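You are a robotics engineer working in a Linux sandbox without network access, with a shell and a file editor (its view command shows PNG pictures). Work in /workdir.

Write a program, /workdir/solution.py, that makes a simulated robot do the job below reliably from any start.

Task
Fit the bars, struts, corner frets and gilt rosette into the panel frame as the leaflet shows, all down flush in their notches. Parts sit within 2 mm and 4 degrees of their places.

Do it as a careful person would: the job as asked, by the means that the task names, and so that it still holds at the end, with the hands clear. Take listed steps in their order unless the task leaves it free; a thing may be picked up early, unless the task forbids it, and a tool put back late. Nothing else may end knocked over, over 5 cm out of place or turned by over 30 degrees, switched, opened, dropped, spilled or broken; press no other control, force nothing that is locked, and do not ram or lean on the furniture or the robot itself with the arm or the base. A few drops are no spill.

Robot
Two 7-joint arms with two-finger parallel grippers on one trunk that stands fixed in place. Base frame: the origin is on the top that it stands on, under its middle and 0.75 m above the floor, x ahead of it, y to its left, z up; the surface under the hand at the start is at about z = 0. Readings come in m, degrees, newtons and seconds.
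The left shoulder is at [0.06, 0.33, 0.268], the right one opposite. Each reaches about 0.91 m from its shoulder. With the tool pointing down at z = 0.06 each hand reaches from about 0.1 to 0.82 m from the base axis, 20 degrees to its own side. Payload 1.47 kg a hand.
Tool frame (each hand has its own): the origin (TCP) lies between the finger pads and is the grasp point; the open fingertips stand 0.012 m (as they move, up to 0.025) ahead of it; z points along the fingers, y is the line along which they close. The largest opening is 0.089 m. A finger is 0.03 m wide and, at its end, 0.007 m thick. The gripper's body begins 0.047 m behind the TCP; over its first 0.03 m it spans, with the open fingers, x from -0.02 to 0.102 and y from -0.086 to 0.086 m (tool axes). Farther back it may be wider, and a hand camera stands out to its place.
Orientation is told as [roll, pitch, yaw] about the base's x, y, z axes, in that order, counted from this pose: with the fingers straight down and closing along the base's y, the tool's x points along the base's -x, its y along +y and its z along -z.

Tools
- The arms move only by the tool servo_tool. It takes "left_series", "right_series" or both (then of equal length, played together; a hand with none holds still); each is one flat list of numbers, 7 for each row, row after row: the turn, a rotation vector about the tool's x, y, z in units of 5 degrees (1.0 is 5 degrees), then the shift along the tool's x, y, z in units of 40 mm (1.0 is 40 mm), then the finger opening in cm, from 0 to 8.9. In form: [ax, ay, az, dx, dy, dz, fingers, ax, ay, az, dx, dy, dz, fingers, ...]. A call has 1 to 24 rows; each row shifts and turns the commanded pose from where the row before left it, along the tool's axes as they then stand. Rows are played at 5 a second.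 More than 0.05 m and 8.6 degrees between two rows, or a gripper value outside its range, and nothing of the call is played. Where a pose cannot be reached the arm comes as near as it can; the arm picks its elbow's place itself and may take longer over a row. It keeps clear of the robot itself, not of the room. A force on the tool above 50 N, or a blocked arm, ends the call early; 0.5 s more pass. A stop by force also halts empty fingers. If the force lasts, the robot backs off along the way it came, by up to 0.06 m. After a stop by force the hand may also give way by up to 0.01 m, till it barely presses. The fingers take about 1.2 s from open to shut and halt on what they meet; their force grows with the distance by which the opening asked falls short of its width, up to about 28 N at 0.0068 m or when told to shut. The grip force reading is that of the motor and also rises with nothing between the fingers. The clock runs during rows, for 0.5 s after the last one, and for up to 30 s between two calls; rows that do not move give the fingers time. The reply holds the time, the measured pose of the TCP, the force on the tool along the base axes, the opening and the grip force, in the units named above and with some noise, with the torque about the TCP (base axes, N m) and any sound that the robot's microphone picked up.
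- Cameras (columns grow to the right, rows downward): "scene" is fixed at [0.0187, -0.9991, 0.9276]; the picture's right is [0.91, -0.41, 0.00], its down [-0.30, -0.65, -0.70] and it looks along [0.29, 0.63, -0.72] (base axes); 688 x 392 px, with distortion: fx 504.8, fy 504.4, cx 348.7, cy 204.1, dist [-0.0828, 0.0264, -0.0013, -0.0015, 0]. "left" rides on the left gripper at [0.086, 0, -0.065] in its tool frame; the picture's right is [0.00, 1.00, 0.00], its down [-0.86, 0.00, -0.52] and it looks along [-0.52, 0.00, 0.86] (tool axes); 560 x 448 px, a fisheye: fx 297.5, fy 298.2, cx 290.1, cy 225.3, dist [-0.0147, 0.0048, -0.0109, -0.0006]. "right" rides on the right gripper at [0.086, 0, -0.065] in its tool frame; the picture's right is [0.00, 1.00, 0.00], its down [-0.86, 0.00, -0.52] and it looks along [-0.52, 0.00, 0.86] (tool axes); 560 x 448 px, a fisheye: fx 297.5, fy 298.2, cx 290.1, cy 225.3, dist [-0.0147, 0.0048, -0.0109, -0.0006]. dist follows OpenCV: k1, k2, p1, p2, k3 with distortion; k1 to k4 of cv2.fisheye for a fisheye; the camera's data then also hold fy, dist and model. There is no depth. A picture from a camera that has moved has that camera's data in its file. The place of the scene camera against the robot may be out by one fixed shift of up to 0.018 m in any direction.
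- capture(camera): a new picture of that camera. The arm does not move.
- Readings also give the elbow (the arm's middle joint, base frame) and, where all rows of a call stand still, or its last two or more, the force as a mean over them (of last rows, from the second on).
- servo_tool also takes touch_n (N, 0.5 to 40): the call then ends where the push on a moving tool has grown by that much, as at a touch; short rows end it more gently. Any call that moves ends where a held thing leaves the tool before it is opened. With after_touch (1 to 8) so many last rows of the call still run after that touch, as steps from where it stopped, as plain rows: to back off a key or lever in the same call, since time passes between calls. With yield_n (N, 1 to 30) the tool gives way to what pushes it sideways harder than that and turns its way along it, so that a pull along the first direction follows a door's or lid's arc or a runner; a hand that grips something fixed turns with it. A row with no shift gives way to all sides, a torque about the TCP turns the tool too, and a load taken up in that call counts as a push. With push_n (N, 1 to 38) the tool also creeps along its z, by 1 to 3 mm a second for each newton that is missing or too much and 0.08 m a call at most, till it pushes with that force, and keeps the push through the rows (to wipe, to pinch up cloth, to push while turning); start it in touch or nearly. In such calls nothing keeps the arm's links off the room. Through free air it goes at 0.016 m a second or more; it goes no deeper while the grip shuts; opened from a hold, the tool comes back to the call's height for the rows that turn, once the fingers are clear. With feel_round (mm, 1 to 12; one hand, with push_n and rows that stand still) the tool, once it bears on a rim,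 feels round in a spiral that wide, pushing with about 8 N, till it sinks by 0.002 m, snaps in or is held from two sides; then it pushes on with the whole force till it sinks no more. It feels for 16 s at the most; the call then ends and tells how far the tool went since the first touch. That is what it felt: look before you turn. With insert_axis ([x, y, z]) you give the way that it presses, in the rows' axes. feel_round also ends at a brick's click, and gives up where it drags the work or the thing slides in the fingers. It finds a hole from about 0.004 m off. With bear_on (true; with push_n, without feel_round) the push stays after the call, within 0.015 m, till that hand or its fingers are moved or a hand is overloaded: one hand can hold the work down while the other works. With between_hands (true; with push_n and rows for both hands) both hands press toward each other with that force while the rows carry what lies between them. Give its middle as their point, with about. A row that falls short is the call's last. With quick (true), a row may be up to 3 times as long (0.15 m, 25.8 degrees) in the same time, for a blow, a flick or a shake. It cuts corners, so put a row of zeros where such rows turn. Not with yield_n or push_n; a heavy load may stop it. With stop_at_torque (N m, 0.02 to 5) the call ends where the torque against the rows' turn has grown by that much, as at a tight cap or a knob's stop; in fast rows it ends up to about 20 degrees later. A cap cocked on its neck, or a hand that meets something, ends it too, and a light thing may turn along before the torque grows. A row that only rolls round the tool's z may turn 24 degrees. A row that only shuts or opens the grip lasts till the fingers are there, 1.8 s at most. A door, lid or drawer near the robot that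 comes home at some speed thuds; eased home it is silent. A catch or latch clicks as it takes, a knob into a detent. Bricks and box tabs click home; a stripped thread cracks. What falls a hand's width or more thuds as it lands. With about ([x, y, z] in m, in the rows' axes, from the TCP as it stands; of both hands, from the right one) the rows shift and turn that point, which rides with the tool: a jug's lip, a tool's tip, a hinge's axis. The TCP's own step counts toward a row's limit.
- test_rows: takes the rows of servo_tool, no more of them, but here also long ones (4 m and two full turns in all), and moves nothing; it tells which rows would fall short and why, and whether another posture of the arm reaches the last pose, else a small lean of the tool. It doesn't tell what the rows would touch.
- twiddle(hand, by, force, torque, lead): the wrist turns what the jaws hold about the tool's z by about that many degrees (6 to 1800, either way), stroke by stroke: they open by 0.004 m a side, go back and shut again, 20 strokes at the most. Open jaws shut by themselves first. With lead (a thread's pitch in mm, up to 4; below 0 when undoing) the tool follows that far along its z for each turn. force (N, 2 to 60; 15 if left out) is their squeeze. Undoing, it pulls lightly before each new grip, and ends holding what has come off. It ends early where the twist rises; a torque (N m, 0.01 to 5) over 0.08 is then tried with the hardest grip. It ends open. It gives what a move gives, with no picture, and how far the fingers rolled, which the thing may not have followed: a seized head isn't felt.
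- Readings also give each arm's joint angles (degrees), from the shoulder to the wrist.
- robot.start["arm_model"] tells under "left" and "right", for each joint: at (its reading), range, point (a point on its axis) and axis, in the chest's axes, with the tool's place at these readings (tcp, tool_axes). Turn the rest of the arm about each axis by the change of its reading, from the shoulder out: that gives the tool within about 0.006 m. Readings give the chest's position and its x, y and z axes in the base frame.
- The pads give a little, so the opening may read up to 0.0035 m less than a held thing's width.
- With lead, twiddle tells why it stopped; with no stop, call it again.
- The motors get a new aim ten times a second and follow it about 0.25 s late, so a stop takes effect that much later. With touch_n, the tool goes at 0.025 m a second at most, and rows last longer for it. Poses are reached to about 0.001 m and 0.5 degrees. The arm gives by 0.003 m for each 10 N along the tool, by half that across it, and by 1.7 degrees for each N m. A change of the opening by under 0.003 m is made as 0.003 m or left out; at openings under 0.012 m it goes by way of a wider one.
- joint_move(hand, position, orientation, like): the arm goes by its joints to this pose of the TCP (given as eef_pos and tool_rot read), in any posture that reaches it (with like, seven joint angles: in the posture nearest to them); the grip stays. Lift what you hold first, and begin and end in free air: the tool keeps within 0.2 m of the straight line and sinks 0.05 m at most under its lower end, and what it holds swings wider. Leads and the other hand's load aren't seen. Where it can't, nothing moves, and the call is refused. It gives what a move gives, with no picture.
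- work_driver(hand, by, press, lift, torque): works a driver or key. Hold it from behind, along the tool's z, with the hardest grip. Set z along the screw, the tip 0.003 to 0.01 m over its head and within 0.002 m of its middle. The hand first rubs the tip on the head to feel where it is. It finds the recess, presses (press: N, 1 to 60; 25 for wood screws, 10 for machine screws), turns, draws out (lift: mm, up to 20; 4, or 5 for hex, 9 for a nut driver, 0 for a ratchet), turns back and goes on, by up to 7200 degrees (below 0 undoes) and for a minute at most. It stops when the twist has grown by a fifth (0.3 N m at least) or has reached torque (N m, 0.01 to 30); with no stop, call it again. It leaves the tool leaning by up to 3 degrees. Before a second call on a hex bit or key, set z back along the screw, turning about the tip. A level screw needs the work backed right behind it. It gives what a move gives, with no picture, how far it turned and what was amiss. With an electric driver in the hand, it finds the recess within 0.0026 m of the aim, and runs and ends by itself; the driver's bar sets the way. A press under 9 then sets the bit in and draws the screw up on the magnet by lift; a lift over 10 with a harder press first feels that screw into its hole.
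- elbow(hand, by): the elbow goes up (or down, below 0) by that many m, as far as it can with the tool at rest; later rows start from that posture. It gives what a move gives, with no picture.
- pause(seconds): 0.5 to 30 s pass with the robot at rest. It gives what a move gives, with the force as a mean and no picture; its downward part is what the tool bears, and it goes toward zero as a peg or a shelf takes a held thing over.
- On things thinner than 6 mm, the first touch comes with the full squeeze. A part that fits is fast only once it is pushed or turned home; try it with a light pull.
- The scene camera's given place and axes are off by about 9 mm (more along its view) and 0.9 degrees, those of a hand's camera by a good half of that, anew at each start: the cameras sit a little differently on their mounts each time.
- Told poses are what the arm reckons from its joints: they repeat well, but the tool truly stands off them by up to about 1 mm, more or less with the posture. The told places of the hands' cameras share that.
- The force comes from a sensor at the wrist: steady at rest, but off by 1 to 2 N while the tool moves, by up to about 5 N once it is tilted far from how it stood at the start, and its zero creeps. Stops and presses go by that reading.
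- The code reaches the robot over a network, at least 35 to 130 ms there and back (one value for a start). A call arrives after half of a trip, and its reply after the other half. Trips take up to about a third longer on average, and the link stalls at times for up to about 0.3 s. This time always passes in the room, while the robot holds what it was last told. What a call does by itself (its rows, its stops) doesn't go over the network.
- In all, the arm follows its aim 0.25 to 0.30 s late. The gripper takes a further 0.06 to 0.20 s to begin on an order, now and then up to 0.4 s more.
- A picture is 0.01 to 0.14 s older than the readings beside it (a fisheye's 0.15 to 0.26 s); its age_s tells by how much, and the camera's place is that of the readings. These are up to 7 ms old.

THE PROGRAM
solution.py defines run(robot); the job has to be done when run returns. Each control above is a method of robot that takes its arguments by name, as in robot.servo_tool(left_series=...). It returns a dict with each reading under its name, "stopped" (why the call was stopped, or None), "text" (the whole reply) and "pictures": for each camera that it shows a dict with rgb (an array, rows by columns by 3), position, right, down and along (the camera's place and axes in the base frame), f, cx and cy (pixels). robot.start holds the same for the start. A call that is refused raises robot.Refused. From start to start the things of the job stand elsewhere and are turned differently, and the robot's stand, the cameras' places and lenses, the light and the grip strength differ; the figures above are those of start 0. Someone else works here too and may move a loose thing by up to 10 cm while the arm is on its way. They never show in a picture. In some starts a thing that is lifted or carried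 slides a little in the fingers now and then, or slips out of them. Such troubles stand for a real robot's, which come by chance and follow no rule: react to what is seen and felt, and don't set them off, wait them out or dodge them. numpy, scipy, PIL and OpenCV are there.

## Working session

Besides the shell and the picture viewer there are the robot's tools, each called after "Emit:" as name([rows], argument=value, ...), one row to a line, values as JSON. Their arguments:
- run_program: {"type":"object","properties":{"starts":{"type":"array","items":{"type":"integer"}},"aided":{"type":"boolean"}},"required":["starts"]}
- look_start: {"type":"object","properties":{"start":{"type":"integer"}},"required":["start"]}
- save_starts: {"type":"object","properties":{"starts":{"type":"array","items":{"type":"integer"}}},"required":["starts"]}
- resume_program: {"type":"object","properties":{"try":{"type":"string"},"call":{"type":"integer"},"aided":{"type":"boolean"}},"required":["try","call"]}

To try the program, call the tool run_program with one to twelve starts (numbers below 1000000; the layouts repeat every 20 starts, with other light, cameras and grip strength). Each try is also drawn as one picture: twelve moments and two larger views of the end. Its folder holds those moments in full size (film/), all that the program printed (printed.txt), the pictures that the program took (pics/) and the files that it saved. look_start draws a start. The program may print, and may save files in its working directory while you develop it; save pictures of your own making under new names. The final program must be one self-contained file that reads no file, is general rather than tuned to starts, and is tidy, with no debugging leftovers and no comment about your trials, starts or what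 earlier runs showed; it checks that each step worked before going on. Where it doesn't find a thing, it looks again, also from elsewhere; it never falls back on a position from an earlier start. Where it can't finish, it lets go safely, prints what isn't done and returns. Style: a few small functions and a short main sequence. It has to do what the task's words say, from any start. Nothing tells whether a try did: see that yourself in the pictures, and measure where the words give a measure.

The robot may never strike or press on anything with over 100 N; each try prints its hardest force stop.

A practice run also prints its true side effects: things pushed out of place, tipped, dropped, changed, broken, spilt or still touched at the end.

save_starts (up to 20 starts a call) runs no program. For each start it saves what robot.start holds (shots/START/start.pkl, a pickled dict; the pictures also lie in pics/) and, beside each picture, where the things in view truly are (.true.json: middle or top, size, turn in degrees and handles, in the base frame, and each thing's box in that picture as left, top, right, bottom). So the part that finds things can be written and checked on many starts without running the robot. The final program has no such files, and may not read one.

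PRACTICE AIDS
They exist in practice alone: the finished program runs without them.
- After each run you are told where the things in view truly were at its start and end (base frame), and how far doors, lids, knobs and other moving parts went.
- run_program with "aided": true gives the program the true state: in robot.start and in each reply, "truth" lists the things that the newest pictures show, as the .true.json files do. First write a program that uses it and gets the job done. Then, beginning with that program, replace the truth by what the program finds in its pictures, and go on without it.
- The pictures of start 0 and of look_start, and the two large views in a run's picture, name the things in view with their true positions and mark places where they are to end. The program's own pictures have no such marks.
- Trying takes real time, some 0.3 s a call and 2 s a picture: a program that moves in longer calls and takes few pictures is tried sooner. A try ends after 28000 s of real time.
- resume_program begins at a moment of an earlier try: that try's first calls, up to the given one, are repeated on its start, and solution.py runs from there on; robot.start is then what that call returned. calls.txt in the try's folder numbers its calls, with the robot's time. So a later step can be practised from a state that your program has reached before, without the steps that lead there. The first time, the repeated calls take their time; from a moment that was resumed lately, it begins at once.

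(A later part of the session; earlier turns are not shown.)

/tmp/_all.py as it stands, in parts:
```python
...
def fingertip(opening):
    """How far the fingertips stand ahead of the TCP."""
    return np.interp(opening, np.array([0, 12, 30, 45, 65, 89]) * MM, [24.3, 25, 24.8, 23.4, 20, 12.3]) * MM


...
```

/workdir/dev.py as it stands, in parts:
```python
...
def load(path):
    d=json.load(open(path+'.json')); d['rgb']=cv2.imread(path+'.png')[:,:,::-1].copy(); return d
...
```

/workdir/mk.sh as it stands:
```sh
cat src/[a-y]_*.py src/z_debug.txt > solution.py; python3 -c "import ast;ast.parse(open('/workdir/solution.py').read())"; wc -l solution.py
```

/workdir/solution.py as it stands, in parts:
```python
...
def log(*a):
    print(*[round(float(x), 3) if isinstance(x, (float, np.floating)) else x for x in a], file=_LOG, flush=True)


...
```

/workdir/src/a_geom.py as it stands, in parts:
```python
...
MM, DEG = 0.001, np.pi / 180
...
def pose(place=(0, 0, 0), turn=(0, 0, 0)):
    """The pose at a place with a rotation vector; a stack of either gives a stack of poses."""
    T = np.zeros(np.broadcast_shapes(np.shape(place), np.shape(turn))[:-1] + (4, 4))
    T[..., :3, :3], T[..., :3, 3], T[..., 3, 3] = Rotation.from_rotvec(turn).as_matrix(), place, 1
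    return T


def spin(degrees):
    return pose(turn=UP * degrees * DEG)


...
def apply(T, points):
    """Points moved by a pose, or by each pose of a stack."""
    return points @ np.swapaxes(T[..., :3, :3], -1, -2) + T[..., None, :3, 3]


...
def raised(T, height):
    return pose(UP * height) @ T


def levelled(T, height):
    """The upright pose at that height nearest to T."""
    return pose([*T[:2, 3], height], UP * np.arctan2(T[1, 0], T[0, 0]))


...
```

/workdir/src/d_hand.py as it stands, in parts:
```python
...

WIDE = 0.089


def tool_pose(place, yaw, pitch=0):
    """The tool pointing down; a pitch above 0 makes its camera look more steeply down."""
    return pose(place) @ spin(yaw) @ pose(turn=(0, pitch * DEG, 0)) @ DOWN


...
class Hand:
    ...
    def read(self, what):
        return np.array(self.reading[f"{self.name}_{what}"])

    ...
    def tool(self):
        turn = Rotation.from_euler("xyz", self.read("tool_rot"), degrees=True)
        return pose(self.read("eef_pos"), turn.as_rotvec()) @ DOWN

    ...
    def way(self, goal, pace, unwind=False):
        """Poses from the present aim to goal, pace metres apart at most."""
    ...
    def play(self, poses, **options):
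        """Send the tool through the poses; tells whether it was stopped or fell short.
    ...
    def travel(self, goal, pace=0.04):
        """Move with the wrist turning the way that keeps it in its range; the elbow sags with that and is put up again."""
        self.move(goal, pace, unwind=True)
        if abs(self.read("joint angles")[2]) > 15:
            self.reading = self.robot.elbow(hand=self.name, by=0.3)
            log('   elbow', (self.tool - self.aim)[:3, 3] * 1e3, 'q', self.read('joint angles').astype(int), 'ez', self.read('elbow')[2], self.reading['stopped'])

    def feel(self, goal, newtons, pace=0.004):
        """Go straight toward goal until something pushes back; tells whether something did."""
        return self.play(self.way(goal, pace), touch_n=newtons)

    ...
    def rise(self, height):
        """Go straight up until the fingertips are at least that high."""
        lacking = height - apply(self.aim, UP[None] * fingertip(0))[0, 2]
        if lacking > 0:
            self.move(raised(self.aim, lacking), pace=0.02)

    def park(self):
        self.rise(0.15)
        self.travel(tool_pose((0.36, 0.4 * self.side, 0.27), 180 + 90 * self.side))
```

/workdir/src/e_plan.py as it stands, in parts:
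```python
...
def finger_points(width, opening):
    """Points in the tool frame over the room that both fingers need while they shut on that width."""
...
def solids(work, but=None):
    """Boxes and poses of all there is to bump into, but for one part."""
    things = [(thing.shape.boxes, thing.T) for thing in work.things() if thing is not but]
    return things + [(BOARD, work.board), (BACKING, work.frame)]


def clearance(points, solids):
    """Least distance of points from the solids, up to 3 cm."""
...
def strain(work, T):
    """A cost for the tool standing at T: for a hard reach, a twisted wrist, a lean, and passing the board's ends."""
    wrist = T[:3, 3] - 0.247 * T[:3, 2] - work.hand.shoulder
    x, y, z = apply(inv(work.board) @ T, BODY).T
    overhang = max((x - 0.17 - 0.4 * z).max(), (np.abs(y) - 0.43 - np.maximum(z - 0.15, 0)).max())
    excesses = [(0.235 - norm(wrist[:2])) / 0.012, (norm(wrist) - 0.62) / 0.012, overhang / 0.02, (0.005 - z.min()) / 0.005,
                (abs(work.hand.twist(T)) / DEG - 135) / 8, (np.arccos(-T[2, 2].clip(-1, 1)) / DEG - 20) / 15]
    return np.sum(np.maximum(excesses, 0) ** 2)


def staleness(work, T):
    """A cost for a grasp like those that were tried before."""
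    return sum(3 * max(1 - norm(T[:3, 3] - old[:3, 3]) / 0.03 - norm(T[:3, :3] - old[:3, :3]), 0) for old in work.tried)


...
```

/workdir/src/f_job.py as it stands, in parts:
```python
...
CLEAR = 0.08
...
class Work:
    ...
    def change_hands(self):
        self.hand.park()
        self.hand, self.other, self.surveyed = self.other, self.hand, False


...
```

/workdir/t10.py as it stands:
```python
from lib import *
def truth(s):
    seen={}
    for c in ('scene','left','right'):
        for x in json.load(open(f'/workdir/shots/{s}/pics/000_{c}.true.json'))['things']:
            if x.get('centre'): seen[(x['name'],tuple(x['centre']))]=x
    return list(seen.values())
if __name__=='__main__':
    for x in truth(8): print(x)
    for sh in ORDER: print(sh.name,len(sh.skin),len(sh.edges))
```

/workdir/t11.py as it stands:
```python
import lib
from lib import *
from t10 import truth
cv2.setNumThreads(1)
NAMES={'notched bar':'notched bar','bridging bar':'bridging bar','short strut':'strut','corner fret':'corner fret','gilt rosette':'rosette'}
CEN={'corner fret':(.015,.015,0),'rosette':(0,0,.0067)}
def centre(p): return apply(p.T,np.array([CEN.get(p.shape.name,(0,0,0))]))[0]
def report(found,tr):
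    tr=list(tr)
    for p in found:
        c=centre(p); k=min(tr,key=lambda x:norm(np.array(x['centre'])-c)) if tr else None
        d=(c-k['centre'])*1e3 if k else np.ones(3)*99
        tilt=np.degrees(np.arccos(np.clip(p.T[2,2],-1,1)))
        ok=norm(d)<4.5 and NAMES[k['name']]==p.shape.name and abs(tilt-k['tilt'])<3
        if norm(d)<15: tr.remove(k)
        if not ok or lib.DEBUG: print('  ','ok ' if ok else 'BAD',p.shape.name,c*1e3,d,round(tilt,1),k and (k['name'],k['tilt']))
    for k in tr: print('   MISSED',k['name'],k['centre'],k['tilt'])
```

```bash
cd /workdir && cat src/f_job.py src/z_debug.txt
```

```text
# ---------------------------------------------------------------- looking round

CLEAR = 0.08
FRAME_VIEWS = [(-90, 0.16, 20), (0, 0.12, 5), (90, 0.1, 5), (45, 0.07, 0), (-45, 0.07, 0)]
SIDE_VIEWS = [(0, 0.2, -90, 10), (0, 0.2, 0, 15), (0.03, 0.3, 0, 10), (-0.03, 0.3, 50, 15), (0, 0.25, 90, 10), (0.05, 0.27, 135, 15)]


class Work:
    """The hand at work and what it knows: the board, the frame, and the seated and the loose parts."""

    def __init__(self, robot):
        self.hand, self.other = Hand(robot, "right"), Hand(robot, "left")
        self.board = self.frame = self.paper = self.held = None
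        self.seated, self.loose, self.tried, self.surveyed, self.setbacks = [], [], [], False, 0

    def things(self):
        return [Part(FRAME, self.frame)] + [Part(shape, self.frame @ T) for shape, T in self.seated] + self.loose

    def free_places(self, shape):
        return [place for place in shape.places if not any(place is T for _, T in self.seated)]

    def missing(self):
        return [shape for shape in ORDER for _ in self.free_places(shape)]

    def change_hands(self):
        self.hand.park()
        self.hand, self.other, self.surveyed = self.other, self.hand, False


def study_frame(work):
    """Find the frame, and on it the true place of the hand's camera; gives the views of it."""
    hand = work.hand
    hand.rise(0.12)
    hand.opening = WIDE
    for y, frame in ((0, work.frame), (0, None), (0.15 * hand.side, None)):
        hand.travel(tool_pose((0.4, y, 0.28), 180 + 90 * hand.side, 28))
        views = [hand.look()]
        frame = spot_frame(views[0]) if frame is None else frame
        if frame is None:
            continue
        for yaw, height, pitch in FRAME_VIEWS:
            hand.travel(frame @ spin(180 + hand.side * yaw) @ tool_pose((0.035, 0, height), 0, pitch))
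            views.append(hand.look())
        frame, mount = fit_mount(views, PAPER, frame, hand.mount, (30, 18, 11, 7, 4), work.seated)
        frame, mount = fit_mount(views, FRAME, frame, mount, (4, 3, 2, 1.5), work.seated)
        seated = [(shape, frame @ T) for shape, T in work.seated]
        log('calibrate', hand.name, mount[:3] * 1e3, frame[:3, 3] * 1e3, rotvec(frame) / DEG, [round(float(support([v], FRAME, frame, seated)[0]), 2) for v in views])
        for v in views: shot('frame', v, [Part(FRAME, frame)] + [Part(*p) for p in seated])
        if min(support([view], FRAME, frame, seated)[0] for view in views) > 0.42:
            work.frame, work.paper, hand.mount = frame, paper_colour(views[1], frame), mount
            work.board = frame if work.board is None else work.board
            return views
    raise Setback("the frame is not to be seen")


def sits_flush(work, views, shape, place):
    """Whether the edges of a part down in that place show nearly as well as those of the frame."""
    others = [(s, work.frame @ T) for s, T in work.seated if T is not place]
    usual = support(views, FRAME, work.frame, others)[0]
    others.append((FRAME, work.frame))
    seen = fit(views, shape, work.frame @ place, [0.7 * MM, 0.7 * MM, 0.3 * MM, 1e-5, 1e-5, 0.5 * DEG], (4, 3, 2), others)
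    noted = any(T is place for _, T in work.seated)
    log('   flush', noted, shape.name, (inv(work.frame @ place) @ seen)[:3, 3] * 1e3, 'ratio', support(views, shape, seen, others)[0] / usual)
    return support(views, shape, seen, others)[0] > (0.7 if noted else 0.83) * usual


def inspect(work):
    """Look at the panel from all round and note the places in which a part sits flush; gives the views."""
    views = study_frame(work)
    work.seated = [(shape, T) for shape in ORDER for T in shape.places if sits_flush(work, views[1:], shape, T)]
    return views


def survey(work):
    """Find the loose parts on the frame and on this hand's side of it, each time from slightly other places."""
    hand, views = work.hand, inspect(work)
    for x, y, yaw, pitch in SIDE_VIEWS:
        x, y = (x, y * hand.side) + RANDOM.uniform(-0.01, 0.01, 2) * min(work.setbacks, 3)
        hand.travel(work.board @ tool_pose((x, y, 0.17), 180 + yaw * hand.side, pitch))
        views.append(hand.look())
    find_loose(work, views)
    work.surveyed = True
    for v in views[6:]: shot('survey', v, work.loose)


# ---------------------------------------------------------------- picking and placing

def carry(work, target):
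    """Take the held part over a target pose, with its underside just clear of all that lies about."""
    hand, (shape, held) = work.hand, work.held
    height = max(apply(T, thing.skin)[:, 2].max() for thing, T in work.things()) + 0.012
    for go, T in ((hand.move, hand.aim @ held), (hand.travel, target)):
        go(raised(T, height - apply(T, shape.skin)[:, 2].min()) @ inv(held), pace=0.03)


def pick(work, grasp):
    """Look at the part again from close by, and take hold of it."""
    hand, part = work.hand, grasp.part
    work.tried.append(part.T @ grasp.tool)
    hand.rise(CLEAR)
    hand.opening = grasp.opening
    hand.travel(raised(part.T @ grasp.tool @ pose(-UP * 0.03), 0.035))
    view = hand.look()
    others = [thing for thing in work.things() if thing is not part]
    seen, edges, count = refined([view], part, others, part.T[2, 2] > 0.999)
    log('pick', part.shape.name, 'moved', (seen.T - part.T)[:3, 3] * 1e3, rotvec(seen.T @ inv(part.T)) / DEG, edges, count, firmness([view], *seen, others))
    shot('pick', view, [seen])
    if edges < 0.42:
        raise Setback(f"the {part.shape.name} is not where it was")
    hand.move(seen.T @ grasp.tool @ pose(-UP * 0.03))
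    if hand.feel(seen.T @ grasp.tool, 5):
        raise Setback("the fingers met something")
    gap = hand.fingers(0)
    work.loose = [thing for thing in work.loose if thing is not part]
    work.held = Part(part.shape, inv(hand.tool) @ seen.T)
    if not -5 * MM < gap - grasp.width < 3 * MM:
        work.held = None
        hand.fingers(grasp.opening)
        raise Setback(f"the fingers missed the {part.shape.name}")


def let_go(work):
    hand = work.hand
    hand.fingers(min(float(hand.read("finger_gap")) + 7 * MM, WIDE))
    work.held = None
    hand.move(hand.aim @ pose(-UP * 0.02), pace=0.01)


def set_down(work, target):
    """Put the held part on the board."""
    hand, (shape, held) = work.hand, work.held
    carry(work, target)
    hand.feel(raised(target, -6 * MM) @ inv(held), 4)
    log('set down', (hand.tool @ held - target)[:3, 3] * 1e3)
    let_go(work)
    work.loose.append(Part(shape, target))


def sight(work):
    """Measure the frame and the part in the fingers in one picture; the frame's known height corrects the camera."""
    view, (shape, held) = work.hand.look(), work.held
    others = [(s, work.frame @ T) for s, T in work.seated] + [(shape, view.tool @ held)]
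    seen = fit([view], FRAME, work.frame, [2 * MM, 2 * MM, MM, 0.1 * DEG, 0.1 * DEG, DEG], (8, 5, 3, 2, 1.5), others)
    frame = levelled(seen, FRAME_HEIGHT)
    view.T = frame @ inv(seen) @ view.T
    sigma = [2 * MM, 0.7 * MM, 0.4 * MM, 0.5 * DEG, 1.5 * DEG, 0.5 * DEG]
    T = fit([view], shape, view.tool @ held, sigma, (8, 5, 3, 2, 2), axes=view.tool[:3, :3])
    new = inv(view.tool) @ T
    log('held', (new - held)[:3, 3] * 1e3, rotvec(new @ inv(held)) / DEG, *support([view], shape, T), 'frame', (seen - work.frame)[:3, 3] * 1e3, rotvec(seen @ inv(work.frame)) / DEG, support([view], FRAME, frame, others)[0])
    shot('held', view, [Part(shape, T), Part(FRAME, frame)])
    shift, turn = gap_between(view.tool @ held, T)
    if shift > 2.5 * MM or turn > 2.5 * DEG or support([view], shape, T)[0] < 0.38:
        raise Setback(f"the {shape.name} has slid in the fingers")
    if support([view], FRAME, frame, others)[0] < 0.42:
        raise Setback("the frame is not where it was")
    work.held, work.frame = Part(shape, inv(view.tool) @ T), frame


def rub(hand, seat, radius):
    """Slide the held part round in a small circle while it bears down; where it sinks, its seat is there."""
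    row, height = np.arange(1, 21), (hand.tool - seat)[2, 3]
    out, angle = radius * np.minimum(np.minimum(row, 20 - row) / 2, 1), row * 30 * DEG
    depth = height - np.minimum(1 + 0.12 * row, 3) * MM
    hand.play(list(pose(np.c_[out * np.cos(angle), out * np.sin(angle), depth]) @ seat))
    sunk = hand.read("ft_force")[2] < 3
    log('   rubbed', (inv(seat) @ hand.tool)[:3, 3] * 1e3, 'cmd', depth[-1] * 1e3, hand.read("ft_force"))
    return pose((hand.tool - hand.aim)[:3, 3] * [sunk, sunk, 0]) @ seat


def let_in(work, spot, lift):
    """Lower the held part into its notches until it is lift above its seat, rubbing it round where it catches.

    A part that is well in is never drawn up again, as it could take its neighbours along.
    """
    hand = work.hand
    for _ in range(3):
        hand.move(raised(work.frame @ spot, 0.023) @ inv(work.held.T), pace=0.01)
        sight(work)
        seat = work.frame @ spot @ inv(work.held.T)
        hand.move(raised(seat, 0.021))
        for radius in (0, 1.2, 1.6, 2):
            seat = rub(hand, seat, radius * MM) if radius else seat
            hand.feel(raised(seat, lift - 1.5 * MM), 4, pace=0.003)
            log('down', 'lift', lift * 1e3, 'at', (inv(work.frame @ spot) @ hand.tool @ work.held.T)[:3, 3] * 1e3)
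            height = (hand.tool - seat)[2, 3]
            if height < max(lift + 1.4 * MM, 2.5 * MM):
                return
        if height < 6 * MM:
            return
    raise Setback(f"the {work.held.shape.name} does not go in")


def press(hand, top, radius):
    """Push on a spot with the shut fingertips, rubbing it round if need be; tells whether it goes down flush."""
    flush = tool_pose(top + UP * fingertip(0), lean_and_yaw(hand.aim)[1] / DEG)
    hand.move(raised(flush, 0.024))
    hand.feel(raised(flush, -5 * MM), 8)
    if radius and (hand.tool - flush)[2, 3] > 2 * MM:
        rub(hand, flush, radius)
        hand.feel(raised(flush, -5 * MM), 8)
    height = (hand.tool - flush)[2, 3]
    log('pressed', height * 1e3)
    hand.move(raised(flush, 0.024))
    return abs(height) < 1.5 * MM


def press_home(hand, shape, T):
    """Press a part down into its place T, again and again if it sticks; tells whether it is then flush."""
    hand.rise(0.062)
    hand.fingers(0)
    flush = any(all([press(hand, top, radius * MM) for top in apply(T, shape.tops)]) for radius in (0, 0, 1.5, 2.5, 0))
    hand.rise(CLEAR)
    return flush


def seat(work, grasp):
    """Fit the held part into its place, press it home and check it by touch and by sight."""
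    shape, spot = grasp.part.shape, inv(work.frame) @ grasp.target
    place = min(work.free_places(shape), key=lambda T: norm((T - spot)[:3, 3]))
    carry(work, grasp.target)
    sight(work)
    let_in(work, spot, grasp.lift)
    let_go(work)
    flush = press_home(work.hand, shape, work.frame @ spot)
    view = work.hand.look()
    seen, edges, _ = refined([view], Part(shape, work.frame @ spot), work.things(), True)
    log('placed', 'flush', flush, (inv(work.frame @ spot) @ seen.T)[:3, 3] * 1e3, rotvec(inv(work.frame @ spot) @ seen.T) / DEG, edges)
    shot('placed', view, [seen])
    if not flush or edges < 0.42:
        raise Setback(f"the {shape.name} does not sit flush")
    work.seated.append((shape, place))


def put_aside(work):
    """After a setback, set down whatever is still in the fingers."""
    hand, (shape, held) = work.hand, work.held
    if hand.fingers(0) < 5 * MM:
        work.held = None
        return
    lying = hand.aim @ held
    spots = free_spots(work, shape, [np.eye(4)]) or [raised(lying, 0.021 - lying[2, 3])]
    set_down(work, min(spots, key=lambda T: strain(work, T @ inv(held)) + gap_between(T, lying)[1]))


# ---------------------------------------------------------------- the job

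def advance(work):
    """Do the next thing that the job needs."""
    if work.held:
        return put_aside(work)
    if not work.surveyed:
        return survey(work)
    shape = work.missing()[0]
    grasp, to_seat = plan_next(work, shape)
    if grasp.part is None:
        work.change_hands()
        raise Setback(f"the {work.other.name} hand finds no {shape.name} to take")
    log('=====', grasp.part.shape.name, 'seat' if to_seat else 'SHIFT', 'cost', grasp.cost, 'width', grasp.width, 'open', grasp.opening, 'lift', grasp.lift, 'tips', (grasp.tool @ pose(UP * fingertip(grasp.width)))[:3, 3] * 1e3, grasp.tool[:3, 2], 'at', grasp.part.T[:3, 3] * 1e3, grasp.part.T[2, :3], 't', work.hand.reading['clock'])
    pick(work, grasp)
    if to_seat:
        seat(work, grasp)
    else:
        set_down(work, grasp.target)
    if not work.missing():
        work.surveyed = False
        inspect(work)


def attempt(work, step):
    """Run a step; after a setback the hand has to look round again."""
    try:
        step(work)
    except (Setback, work.hand.robot.Refused) as trouble:
        print(f"Looking again: {trouble}.")
        log('SETBACK', trouble, work.hand.reading['clock'])
        work.setbacks, work.surveyed = work.setbacks + 1, False


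def run(robot):
    work = Work(robot)
    attempt(work, Work.change_hands)
    for _ in range(80):
        if work.missing() and work.setbacks < 9:
            attempt(work, advance)
    if work.held:
        attempt(work, put_aside)
    attempt(work, Work.change_hands)
    print("Not fitted:", ", ".join(shape.name for shape in work.missing()) or "nothing")


np.set_printoptions(precision=2, suppress=True, linewidth=400)
_LOG, _N = open('log.txt', 'w'), [0]


def log(*a):
    print(*[round(float(x), 3) if isinstance(x, (float, np.floating)) else x for x in a], file=_LOG, flush=True)


def shot(tag, view, items):
    import pickle
    _N[0] += 1
    log('   shot', _N[0], tag)
    pickle.dump(dict(lens=view.lens, tool=view.tool, opening=view.opening, T=view.T, items=[(p.shape.name, p.T) for p in items]), open(f's{_N[0]:03d}_{tag}.pkl', 'wb'))
```

```bash
cd /workdir && sh mk.sh && ls shots | head -30 && f=$(ls shots/0/pics/*scene*.true.json | head -1) && python3 -c "
import json,sys
d=json.load(open('$f'))
for t in (d if isinstance(d,list) else d.get('things',d)): print(t)
"; cat sm.sh ev.sh; ls runs
```

```text
1102 solution.py
0
1
10
11
12
13
14
15
16
17
18
19
2
3
4
5
6
7
8
9
{'name': 'notched bar', 'centre': [0.348, 0.109, 0.021], 'size': [0.23, 0.012, 0.018], 'yaw': 0.0, 'tilt': 0, 'foot_top_z': [0.012, 0.03], 'box': [270, 122, 341, 148]}
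{'name': 'notched bar', 'centre': [0.385, 0.228, 0.021], 'size': [0.23, 0.012, 0.018], 'yaw': -10.0, 'tilt': 0, 'foot_top_z': [0.012, 0.03], 'box': [263, 101, 339, 119]}
{'name': 'bridging bar', 'centre': [0.338, 0.159, 0.021], 'size': [0.23, 0.012, 0.018], 'yaw': -1.0, 'tilt': 0, 'foot_top_z': [0.012, 0.03], 'box': [265, 114, 332, 136]}
{'name': 'bridging bar', 'centre': [0.358, 0.259, 0.021], 'size': [0.23, 0.012, 0.018], 'yaw': 0.0, 'tilt': 0, 'foot_top_z': [0.012, 0.03], 'box': [252, 94, 325, 118]}
{'name': 'short strut', 'centre': [0.443, -0.256, 0.021], 'size': [0.072, 0.012, 0.018], 'yaw': 2.0, 'tilt': 0, 'foot_top_z': [0.012, 0.03], 'box': [376, 203, 405, 219]}
{'name': 'short strut', 'centre': [0.397, -0.433, 0.021], 'size': [0.072, 0.012, 0.018], 'yaw': 169.0, 'tilt': 0, 'foot_top_z': [0.012, 0.03], 'box': [392, 264, 425, 278]}
{'name': 'short strut', 'centre': [0.447, -0.323, 0.021], 'size': [0.072, 0.012, 0.018], 'yaw': 88.0, 'tilt': 0, 'foot_top_z': [0.012, 0.03], 'box': [396, 216, 414, 242]}
{'name': 'short strut', 'centre': [0.443, -0.406, 0.021], 'size': [0.072, 0.012, 0.018], 'yaw': -2.0, 'tilt': 0, 'foot_top_z': [0.012, 0.03], 'box': [405, 247, 436, 264]}
{'name': 'corner fret', 'centre': [0.225, -0.291, 0.021], 'size': [0.042, 0.042, 0.018], 'yaw': -50.0, 'tilt': 0, 'foot_top_z': [0.012, 0.03], 'box': [300, 238, 319, 260]}
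{'name': 'corner fret', 'centre': [0.368, -0.339, 0.021], 'size': [0.042, 0.042, 0.018], 'yaw': 28.0, 'tilt': 0, 'foot_top_z': [0.012, 0.03], 'box': [365, 239, 391, 258]}
{'name': 'corner fret', 'centre': [0.312, -0.438, 0.021], 'size': [0.042, 0.042, 0.018], 'yaw': 104.0, 'tilt': 0, 'foot_top_z': [0.012, 0.03], 'box': [370, 273, 388, 298]}
{'name': 'corner fret', 'centre': [0.523, -0.348, 0.009], 'size': [0.042, 0.042, 0.018], 'yaw': -42.0, 'tilt': 40, 'foot_top_z': [-0.017, 0.035], 'box': [427, 220, 447, 240]}
{'name': 'gilt rosette', 'centre': [0.203, -0.437, 0.028], 'size': [0.082, 0.082, 0.031], 'yaw': -82.0, 'tilt': 0, 'foot_top_z': [0.012, 0.043], 'box': [309, 285, 345, 318]}
{'name': 'lattice panel leaflet', 'centre': [0.621, -0.08, 0.133], 'size': [0.42, 0.193, 0.265], 'yaw': -88.0, 'tilt': 0, 'foot_top_z': [0.0, 0.265], 'box': [355, 31, 500, 216]}
{'name': 'panel frame', 'centre': [0.338, -0.076, 0.023], 'size': [0.258, 0.258, 0.022], 'yaw': -90.0, 'tilt': 0, 'foot_top_z': [0.012, 0.034], 'box': [275, 133, 390, 228]}
{'name': 'green work board', 'centre': [0.338, -0.076, 0.006], 'size': [0.78, 0.33, 0.012], 'yaw': -90.0, 'tilt': 0, 'foot_top_z': [0.0, 0.012], 'box': [248, 90, 455, 323]}
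# compact summary of a run's log
grep -E "^=====|SETBACK|^placed|^down" runs/$1/log.txt | sed 's/width 0.012 //; s/  */ /g; s/-0\. /0 /g; s/0\. /0 /g; s/\[ /[/g; s/===== //; s/corner //' | awk '/^down/{gsub(/\]/,"",$7); printf " |%s", $7; next} /^placed/{printf " => %s", $3; next} {printf "\n%s", substr($0,1,135)}' | grep -v "^$"
# lines before each setback: sh ev.sh RUN pattern before width
grep -B${3:-5} "SETBACK.*$2" runs/$1/log.txt | sed 's/\["[a-z]* joints allow.*//; s/  */ /g; s/-0\. /0 /g; s/0\. /0 /g; s/\[ /[/g; s/ \]/]/g; s/the force on the tool changed.*//; s/{}//; s/ q \[[^]]*\] ez [0-9.]*//' | cut -c1-${4:-200}
002_start19
003_start1
004_start13
005_start0
005_start12
005_start14
005_start18
005_start19
005_start2
005_start3
005_start7
005_start8
006_start4
007_start4
008_start5
009_start24
009_start25
010_start25
011_start25
012_start44
012_start45
012_start46
012_start49
012_start51
012_start55
013_start60
013_start63
013_start64
013_start65
013_start67
013_start72
013_start78
013_start79
014_start5
015_start5
016_start80
016_start81
016_start82
016_start84
016_start86
016_start88
016_start89
016_start90
016_start91
016_start92
016_start93
016_start94
017_start82
018_start82
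019_start86
020_start93
021_start5
```

```bash
cd /workdir && cat > t23.py <<'EOF'
import re,sys,glob,numpy as np
for f in sorted(glob.glob('runs/%s_*/log.txt'%sys.argv[1])):
    qs=[]
    for l in open(f):
        m=re.search(r' q \[([^\]]*)\]',l)
        if m: qs.append([int(x) for x in m.group(1).split()]+[('left' in l)])
    q=np.array(qs)
    print(f,len(q),'j1>100',(abs(q[:,0])>100).sum(),'j3>70',(abs(q[:,2])>70).sum(),'j5>70',(abs(q[:,4])>70).sum(),'j5>100',(abs(q[:,4])>100).sum(),'j6<0',(q[:,5]<0).sum(),'j7>130',(abs(q[:,6])>130).sum(), 'max', abs(q[:,:7]).max(0))
EOF
python3 t23.py 016; python3 - <<'EOF'
import pickle
s=pickle.load(open('/workdir/shots/0/start.pkl','rb'))
for n in ('left','right'):
    print(n, s['arm_model'][n]['range'])
EOF
```

```text
runs/016_start80/log.txt 410 j1>100 198 j3>70 301 j5>70 5 j5>100 0 j6<0 0 j7>130 42 max [174 115 176 176  77 124 160]
runs/016_start81/log.txt 394 j1>100 18 j3>70 20 j5>70 27 j5>100 22 j6<0 18 j7>130 67 max [169  81 170 176 176 103 173]
runs/016_start82/log.txt 522 j1>100 0 j3>70 0 j5>70 0 j5>100 0 j6<0 0 j7>130 78 max [ 61  53  54 176  33 107 157]
runs/016_start84/log.txt 528 j1>100 275 j3>70 346 j5>70 0 j5>100 0 j6<0 0 j7>130 84 max [175  82 174 177  58 103 165]
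runs/016_start86/log.txt 418 j1>100 208 j3>70 328 j5>70 0 j5>100 0 j6<0 0 j7>130 40 max [175  59 171 175  42  98 160]
runs/016_start88/log.txt 346 j1>100 0 j3>70 0 j5>70 0 j5>100 0 j6<0 0 j7>130 54 max [ 59  62  61 179  38 108 160]
runs/016_start89/log.txt 269 j1>100 0 j3>70 0 j5>70 0 j5>100 0 j6<0 0 j7>130 50 max [ 57  51  56 176  33 106 158]
runs/016_start90/log.txt 330 j1>100 0 j3>70 0 j5>70 0 j5>100 0 j6<0 0 j7>130 18 max [ 58  46  56 176  33 106 157]
runs/016_start91/log.txt 374 j1>100 0 j3>70 0 j5>70 0 j5>100 0 j6<0 0 j7>130 26 max [ 83  49  59 179  35 102 152]
runs/016_start92/log.txt 310 j1>100 0 j3>70 0 j5>70 0 j5>100 0 j6<0 0 j7>130 12 max [ 64  58  51 177  31 102 158]
runs/016_start93/log.txt 471 j1>100 89 j3>70 150 j5>70 0 j5>100 0 j6<0 0 j7>130 42 max [172  58 172 176  52 105 157]
runs/016_start94/log.txt 356 j1>100 64 j3>70 88 j5>70 0 j5>100 0 j6<0 0 j7>130 32 max [159  47 166 175  63 105 155]
left [[-175.0, 175.0], [-116.0, 118.0], [-175.0, 175.0], [-3.0, 181.0], [-175.0, 175.0], [-95.0, 178.0], [-175.0, 175.0]]
right [[-175.0, 175.0], [-116.0, 118.0], [-175.0, 175.0], [-3.0, 181.0], [-175.0, 175.0], [-95.0, 178.0], [-175.0, 175.0]]
```

```bash
cd /workdir && python3 - <<'EOF'
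import re
def sub(f,a,b):
    s=open(f).read(); assert s.count(a)==1,(f,a,s.count(a)); open(f,'w').write(s.replace(a,b))
sub('src/d_hand.py','''    def park(self):
''','''    def untangle(self):
        """Where the shoulder or the wrist has flipped over, go aside and back into the usual posture."""
        if np.abs(self.read("joint angles")[[2, 4]]).max() > 75:
            aside = [0.36, 0.36 * self.side, 0.3]
            self.rise(0.15)
            self.play(self.way(tool_pose(aside, 180), 0.04, unwind=True))
            self.reading = self.robot.joint_move(hand=self.name, position=aside, orientation=[0, 0, 180], like=USUAL_JOINTS)
            self.aim, self.calls = self.tool, 1
            log('   UNTANGLED', self.tool[:3, 3] * 1e3, 'q', self.read('joint angles').astype(int), self.reading['stopped'])

    def park(self):
''')
sub('src/d_hand.py','WIDE = 0.089\n','WIDE = 0.089\nUSUAL_JOINTS = [0, 0, 0, 130, 0, 60, 0]\n')
sub('src/f_job.py','''    hand.rise(0.12)
    hand.opening = WIDE
''','''    hand.rise(0.12)
    hand.untangle()
    hand.opening = WIDE
''')
sub('src/f_job.py','180 + 90 * hand.side, 28))','180 + 55 * hand.side, 28))')
sub('src/f_job.py','[(-90, 0.16, 20), (0, 0.12, 5), (90, 0.1, 5),','[(-100, 0.16, 20), (0, 0.12, 5), (75, 0.1, 5),')
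sub('src/f_job.py','(0.05, 0.27, 135, 15)]','(0.05, 0.27, 125, 15)]')
sub('src/f_job.py','''    hand.rise(CLEAR)
    hand.opening = grasp.opening
''','''    hand.rise(CLEAR)
    hand.untangle()
    hand.opening = grasp.opening
''')
sub('src/e_plan.py','/ DEG - 135) / 8','/ DEG - 125) / 10')
open('src/e_plan.py','a').write('''

def plan_shove(work, shape):
    """First and last pose of the shut fingers to push a part of this shape out of a tight spot, or None."""
    best = 12, None
    for part, turn, yaw, aside, length in itertools.product([p for p in work.loose if p.shape is shape], range(0, 360, 90),
                                                            (0, 180), (0, -4 * MM, 4 * MM), (0.04, 0.07)):
        points, others = apply(part.T, shape.skin), solids(work, but=part)
        track = levelled(part.T @ pose(shape.middle), points[:, 2].min() + 4 * MM) @ spin(turn)
        first = track @ tool_pose((apply(inv(track), points)[:, 0].min() - 0.02, aside, fingertip(0)), yaw)
        shifts = pose(np.linspace(0, length, 6)[:, None] * track[:3, 0])
        room = min(clearance(apply(shifts @ first, finger_points(0, 0)).reshape(-1, 3), others),
                   clearance(apply(shifts, points).reshape(-1, 3), others[:-2]) + 3 * MM)
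        gained = max(clearance(apply(shifts[-1] @ part.T, p.centre[None]), others[:-2]) for p in shape.pinches)
        cost = strain(work, first) + strain(work, shifts[-1] @ first) + staleness(work, first) + (0.03 - gained) / (2 * MM)
        if room > MM and cost + 4 * MM / room < best[0]:
            best = cost + 4 * MM / room, (first, shifts[-1] @ first)
    return best[1]
''')
sub('src/f_job.py','''def sight(work):
''','''def shove(work, first, last):
    """Push a loose part along with the shut fingertips."""
    hand, work.surveyed = work.hand, False
    work.tried.append(first)
    hand.rise(CLEAR)
    hand.opening = 0
    hand.travel(raised(first, 0.06))
    if not hand.feel(first, 4):
        hand.feel(last, 3)


def sight(work):
''')
sub('src/f_job.py','''    if grasp.part is None:
        work.change_hands()
''','''    if grasp.part is None:
        push = plan_shove(work, shape)
        if push:
            log('===== SHOVE', shape.name, push[0][:3, 3] * 1e3, push[1][:3, 3] * 1e3)
            return shove(work, *push)
        work.change_hands()
''')
EOF
sh mk.sh; sh sm.sh 016_start89; echo; grep -n "found\|SETBACK" runs/016_start89/log.txt | sed -n 1,60p | cut -c1-120; grep -c . runs/016_start89/calls.txt
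```

```text
1148 solution.py
notched bar seat cost 0.388 open 0.024 lift 0.0 tips [21. 0 -5.] [0 0 -1.] at [397.54 259.14 21. ] [0 0 1.] t 63.5 |-0.48 => 0.2
notched bar seat cost 0.502 open 0.024 lift 0.0 tips [21. 0 -5.] [0 0 -1.] at [397.88 159.25 21. ] [0 0 1.] t 110.4
SETBACK the fingers met something 118.8
notched bar seat cost 10.356 open 0.024 lift 0.0 tips [92. 0 -5.] [0 0 -1.] at [333.4 185.61 21. ] [0 0 1.] t 171.9 |1.49 => 0.3
bridging bar seat cost 0.528 open 0.024 lift 0.0 tips [15. 0 -5.] [0 0 -1.] at [387.74 209.06 21. ] [0 0 1.] t 228.9
SETBACK the left hand was stopped on its way 242.0
bridging bar seat cost 0.612 open 0.024 lift 0.0 tips [-15. 0 -5.] [0 0 -1.] at [408.02 308.94 21. ] [0 0 1.] t 289.6 |0.29 => 0.3
SETBACK the left hand finds no bridging bar to take 8.3
SETBACK the right hand finds no bridging bar to take 348.4
SETBACK the left hand finds no bridging bar to take 427.7
SETBACK the right hand finds no bridging bar to take 508.6
SETBACK the left hand finds no bridging bar to take 594.1
SETBACK the right hand finds no bridging bar to take 677.6
SETBACK the left hand finds no bridging bar to take 759.4

44:   found notched bar [397.88 159.25  21.  ] [ 0. -0.  1.] 0.706
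45:   found bridging bar [387.95 209.22  21.  ] [ 0. -0.  1.] 0.676
46:   found notched bar [397.54 259.14  21.  ] [-0. -0.  1.] 0.633
47:   found bridging bar [408.02 309.17  21.  ] [-0.  0.  1.] 0.672
48:   found corner fret [ 366.53 -165.65   21.  ] [ 0. -0.  1.] 0.715
89:SETBACK the fingers met something 118.8
134:   found notched bar [333.4  185.61  21.  ] [0. 0. 1.] 0.717
135:   found bridging bar [387.74 209.06  21.  ] [ 0. -0.  1.] 0.684
136:   found bridging bar [407.76 309.01  21.  ] [ 0. -0.  1.] 0.655
137:   found corner fret [ 366.5  -165.54   21.  ] [ 0. -0.  1.] 0.721
181:SETBACK the left hand was stopped on its way 242.0
221:   found bridging bar [408.02 308.94  21.  ] [-0.  0.  1.] 0.655
222:   found bridging bar [389.26 115.62  21.  ] [ 0. -0.  1.] 0.664
223:   found corner fret [ 366.04 -165.57   21.  ] [ 0. -0.  1.] 0.742
259:SETBACK the left hand finds no bridging bar to take 8.3
302:   found corner fret [ 444.96 -403.3    21.  ] [0. 0. 1.] 0.649
303:   found corner fret [ 333.02 -229.96   21.  ] [ 0. -0.  1.] 0.671
304:   found corner fret [ 400.91 -240.17   21.  ] [-0. -0.  1.] 0.653
305:   found strut [ 493.06 -255.31   21.  ] [0. 0. 1.] 0.66
306:   found strut [ 425.88 -335.15   21.  ] [-0.  0.  1.] 0.626
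307:   found corner fret [ 366.   -165.05   21.  ] [-0. -0.  1.] 0.688
308:   found strut [ 492.99 -205.27   21.  ] [0. 0. 1.] 0.683
309:   found rosette [ 224.98 -328.02   21.  ] [0. 0. 1.] 0.705
310:   found strut [ 488.56 -386.2    21.  ] [-0.  0.  1.] 0.628
311:   found bridging bar [389.19 115.39  21.  ] [-0. -0.  1.] 0.783
319:SETBACK the right hand finds no bridging bar to take 348.4
360:   found bridging bar [389.19 115.2   21.  ] [0. 0. 1.] 0.716
361:   found corner fret [ 366.16 -165.45   21.  ] [ 0. -0.  1.] 0.725
369:SETBACK the left hand finds no bridging bar to take 427.7
414:   found corner fret [ 400.8 -240.3   21. ] [-0. -0.  1.] 0.619
415:   found corner fret [ 444.96 -403.36   21.  ] [-0. -0.  1.] 0.618
416:   found corner fret [ 333.19 -230.05   21.  ] [-0. -0.  1.] 0.671
417:   found strut [ 425.97 -335.17   21.  ] [-0.  0.  1.] 0.621
418:   found strut [ 493.14 -205.48   21.  ] [ 0. -0.  1.] 0.695
419:   found strut [ 492.9  -255.58   21.  ] [0. 0. 1.] 0.64
420:   found rosette [ 225.08 -328.02   21.  ] [-0. -0.  1.] 0.693
421:   found corner fret [ 366.04 -165.11   21.  ] [-0. -0.  1.] 0.674
422:   found strut [ 488.66 -386.07   21.  ] [-0.  0.  1.] 0.628
423:   found bridging bar [389.34 115.39  21.  ] [0. 0. 1.] 0.78
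431:SETBACK the right hand finds no bridging bar to take 508.6
474:   found bridging bar [389.38 115.03  21.  ] [-0. -0.  1.] 0.725
475:   found corner fret [ 366.52 -165.58   21.  ] [ 0. -0.  1.] 0.724
483:SETBACK the left hand finds no bridging bar to take 594.1
526:   found corner fret [ 444.7  -403.34   21.  ] [-0.  0.  1.] 0.636
527:   found corner fret [ 400.81 -240.38   21.  ] [-0. -0.  1.] 0.633
528:   found corner fret [ 333.   -230.19   21.  ] [ 0. -0.  1.] 0.68
529:   found strut [ 492.95 -205.51   21.  ] [-0. -0.  1.] 0.685
530:   found strut [ 425.87 -335.32   21.  ] [-0.  0.  1.] 0.634
531:   found rosette [ 225.02 -328.21   21.  ] [ 0. -0.  1.] 0.664
532:   found strut [ 492.92 -255.51   21.  ] [ 0. -0.  1.] 0.673
533:   found corner fret [ 366.03 -164.93   21.  ] [-0. -0.  1.] 0.672
534:   found strut [ 488.51 -386.22   21.  ] [ 0. -0.  1.] 0.63
535:   found bridging bar [389.25 115.4   21.  ] [-0.  0.  1.] 0.781
543:SETBACK the right hand finds no bridging bar to take 677.6
586:   found bridging bar [389.35 115.12  21.  ] [-0. -0.  1.] 0.738
587:   found corner fret [ 366.52 -165.6    21.  ] [ 0. -0.  1.] 0.719
595:SETBACK the left hand finds no bridging bar to take 759.4
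391
```

```bash
cd /workdir && grep -n calibrate runs/016_start89/log.txt | cut -c1-150 | head -5; cat t13.py | head -40; awk 'NR>=150 && NR<=200' runs/016_start89/calls.txt | cut -c1-80 | grep -n "" | sed -n '1,50p' | cut -c1-60 | paste - - ; ls runs/016_start89 | head -80 | tr '\n' ' '
```

```text
14:calibrate left [-3.15  4.72 -3.21] [388.02 -26.02  25.  ] [0.   0.   0.08] [0.66, 0.72, 0.76, 0.71, 0.73, 0.76]
104:calibrate left [-2.9   4.92 -3.06] [387.89 -25.9   25.  ] [0.   0.   0.13] [0.67, 0.71, 0.73, 0.69, 0.71, 0.75]
191:calibrate left [-3.23  5.19 -2.96] [387.8  -25.79  25.  ] [0.   0.   0.01] [0.64, 0.68, 0.73, 0.67, 0.7, 0.7]
272:calibrate right [-1.68 -3.23  4.83] [387.71 -25.12  25.  ] [ 0.    0.   -0.11] [0.61, 0.69, 0.72, 0.63, 0.64, 0.67]
331:calibrate left [-2.86  4.91 -3.13] [387.7  -25.74  25.  ] [0.   0.   0.03] [0.62, 0.66, 0.74, 0.68, 0.7, 0.69]
# planner + detector bench on stored surveys
import lib
from lib import *
from t11 import report, NAMES
from t10 import truth
cv2.setNumThreads(1)
class R: pass
def setup(s,h,fresh=False):
    DD=pickle.load(open(f'runs/005_start{s}/survey2.pkl','rb'))
    r=R(); r.start=pickle.load(open(f'shots/{s}/start.pkl','rb'))
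    w=Work(r); D=DD[h]
    if h=='left': w.hand,w.other=w.other,w.hand
    w.frame=w.board=D['frame']; w.paper=D['paper']
    try:
        if fresh: raise FileNotFoundError
        w.loose=[Part(SH[n],T) for n,T in pickle.load(open(f'/workdir/v/loose{s}{h}.pkl','rb'))]
    except FileNotFoundError:
        t=time.time(); find_loose(w,[View(*c,D['mount']) for c in D['views']])
        print(s,h,len(w.loose),round(time.time()-t,1))
        report(w.loose,[x for x in truth(s) if x['name'] in NAMES and (x['centre'][1]-w.frame[1,3])*w.hand.side>0])
        pickle.dump([(p.shape.name,p.T) for p in w.loose],open(f'/workdir/v/loose{s}{h}.pkl','wb'))
    return w
def describe(w,g):
    tips=g.tool@pose(UP*fingertip(g.width))
    return f"{g.cost:.1f} w {g.width*1e3:.0f} tips {tips[:3,3]*1e3} z {g.tool[:3,2]} open {g.opening*1e3:.0f} lift {g.lift*1e3:.0f} lean {np.degrees(np.arccos(-(g.part.T@g.tool)[2,2].clip(-1,1))):.0f} tilt {np.degrees(np.arccos(min(g.part.T[2,2],1))):.0f} at {(inv(w.board)@g.part.T)[:3,3]*1e3}"
def simulate(w,tag):
    while w.missing():
        shape=w.missing()[0]; t=time.time()
        g,to_seat=plan_next(w,shape)
        if g.part is None:
            if any(p.shape is shape for p in w.loose): print(tag,shape.name,'NO GRASP',[(p.T[:3,3]*1e3,p.T[2,:3]) for p in w.loose if p.shape is shape],round(time.time()-t,1))
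            w.seated+= [(shape,T) for T in w.free_places(shape)]; continue
        if g.cost>float(__import__("os").environ.get("C",7)) or not to_seat: print(tag,g.part.shape.name,'seat' if to_seat else 'SHIFT',describe(w,g),round(time.time()-t,1))
        w.loose=[p for p in w.loose if p is not g.part]
        if to_seat: w.seated.append((shape,min(w.free_places(shape),key=lambda T:norm((w.frame@T-g.target)[:3,3]))))
        else: w.loose.append(Part(g.part.shape,g.target))
if __name__=='__main__':
  for s in map(int,sys.argv[1].split(',')):
    for h in ('left','right'):
        simulate(setup(s,h,len(sys.argv)>2),s)
1:150 283.0 s elbow	2:151 283.1 s capture
3:152 285.4 s servo_tool	4:153 286.3 s elbow
5:154 286.4 s capture	6:155 288.7 s servo_tool
7:156 289.6 s elbow	8:157 289.8 s capture
9:158 308.8 s servo_tool	10:159 308.9 s capture
11:160 310.0 s servo_tool	12:161 312.2 s servo_tool
13:162 313.7 s servo_tool	14:163 314.9 s servo_tool
15:164 317.7 s servo_tool	16:165 318.7 s elbow
17:166 318.8 s capture	18:167 319.9 s servo_tool
19:168 320.0 s capture	20:169 321.1 s servo_tool
21:170 323.8 s servo_tool	22:171 324.8 s servo_tool
23:172 326.0 s servo_tool	24:173 327.3 s servo_tool
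25:174 328.3 s servo_tool	26:175 329.1 s servo_tool
27:176 331.5 s servo_tool	28:177 332.9 s servo_tool
29:178 333.1 s capture	30:179 345.2 s servo_tool
31:180 348.4 s servo_tool	32:181 351.6 s servo_tool
33:182 352.9 s elbow	34:183 353.0 s capture
35:184 358.5 s servo_tool	36:185 360.3 s servo_tool
37:186 360.4 s capture	38:187 364.1 s servo_tool
39:188 365.0 s elbow	40:189 365.1 s capture
41:190 368.6 s servo_tool	42:191 369.5 s elbow
43:192 369.6 s capture	44:193 371.9 s servo_tool
45:194 372.8 s elbow	46:195 372.9 s capture
47:196 376.2 s servo_tool	48:197 377.1 s elbow
49:198 377.3 s capture	50:199 381.6 s servo_tool
calls.txt film film.png log.txt pics printed.txt s001_frame.pkl s002_frame.pkl s003_frame.pkl s004_frame.pkl s005_frame.pkl s006_frame.pkl s007_survey.pkl s008_survey.pkl s009_survey.pkl s010_survey.pkl s011_survey.pkl s012_survey.pkl s013_pick.pkl s014_held.pkl s015_held.pkl s016_placed.pkl s017_pick.pkl s018_frame.pkl s019_frame.pkl s020_frame.pkl s021_frame.pkl s022_frame.pkl s023_frame.pkl s024_survey.pkl s025_survey.pkl s026_survey.pkl s027_survey.pkl s028_survey.pkl s029_survey.pkl s030_pick.pkl s031_held.pkl s032_held.pkl s033_placed.pkl s034_pick.pkl s035_frame.pkl s036_frame.pkl s037_frame.pkl s038_frame.pkl s039_frame.pkl s040_frame.pkl s041_survey.pkl s042_survey.pkl s043_survey.pkl s044_survey.pkl s045_survey.pkl s046_survey.pkl s047_pick.pkl s048_held.pkl s049_held.pkl s050_placed.pkl s051_frame.pkl s052_frame.pkl s053_frame.pkl s054_frame.pkl s055_frame.pkl s056_frame.pkl s057_survey.pkl s058_survey.pkl s059_survey.pkl s060_survey.pkl s061_survey.pkl s062_survey.pkl s063_frame.pkl s064_frame.pkl s065_frame.pkl s066_frame.pkl s067_frame.pkl s068_frame.pkl s069_survey.pkl s070_survey.pkl s071_survey.pkl s072_survey.pkl s073_survey.pkl s074_survey.pkl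 
```

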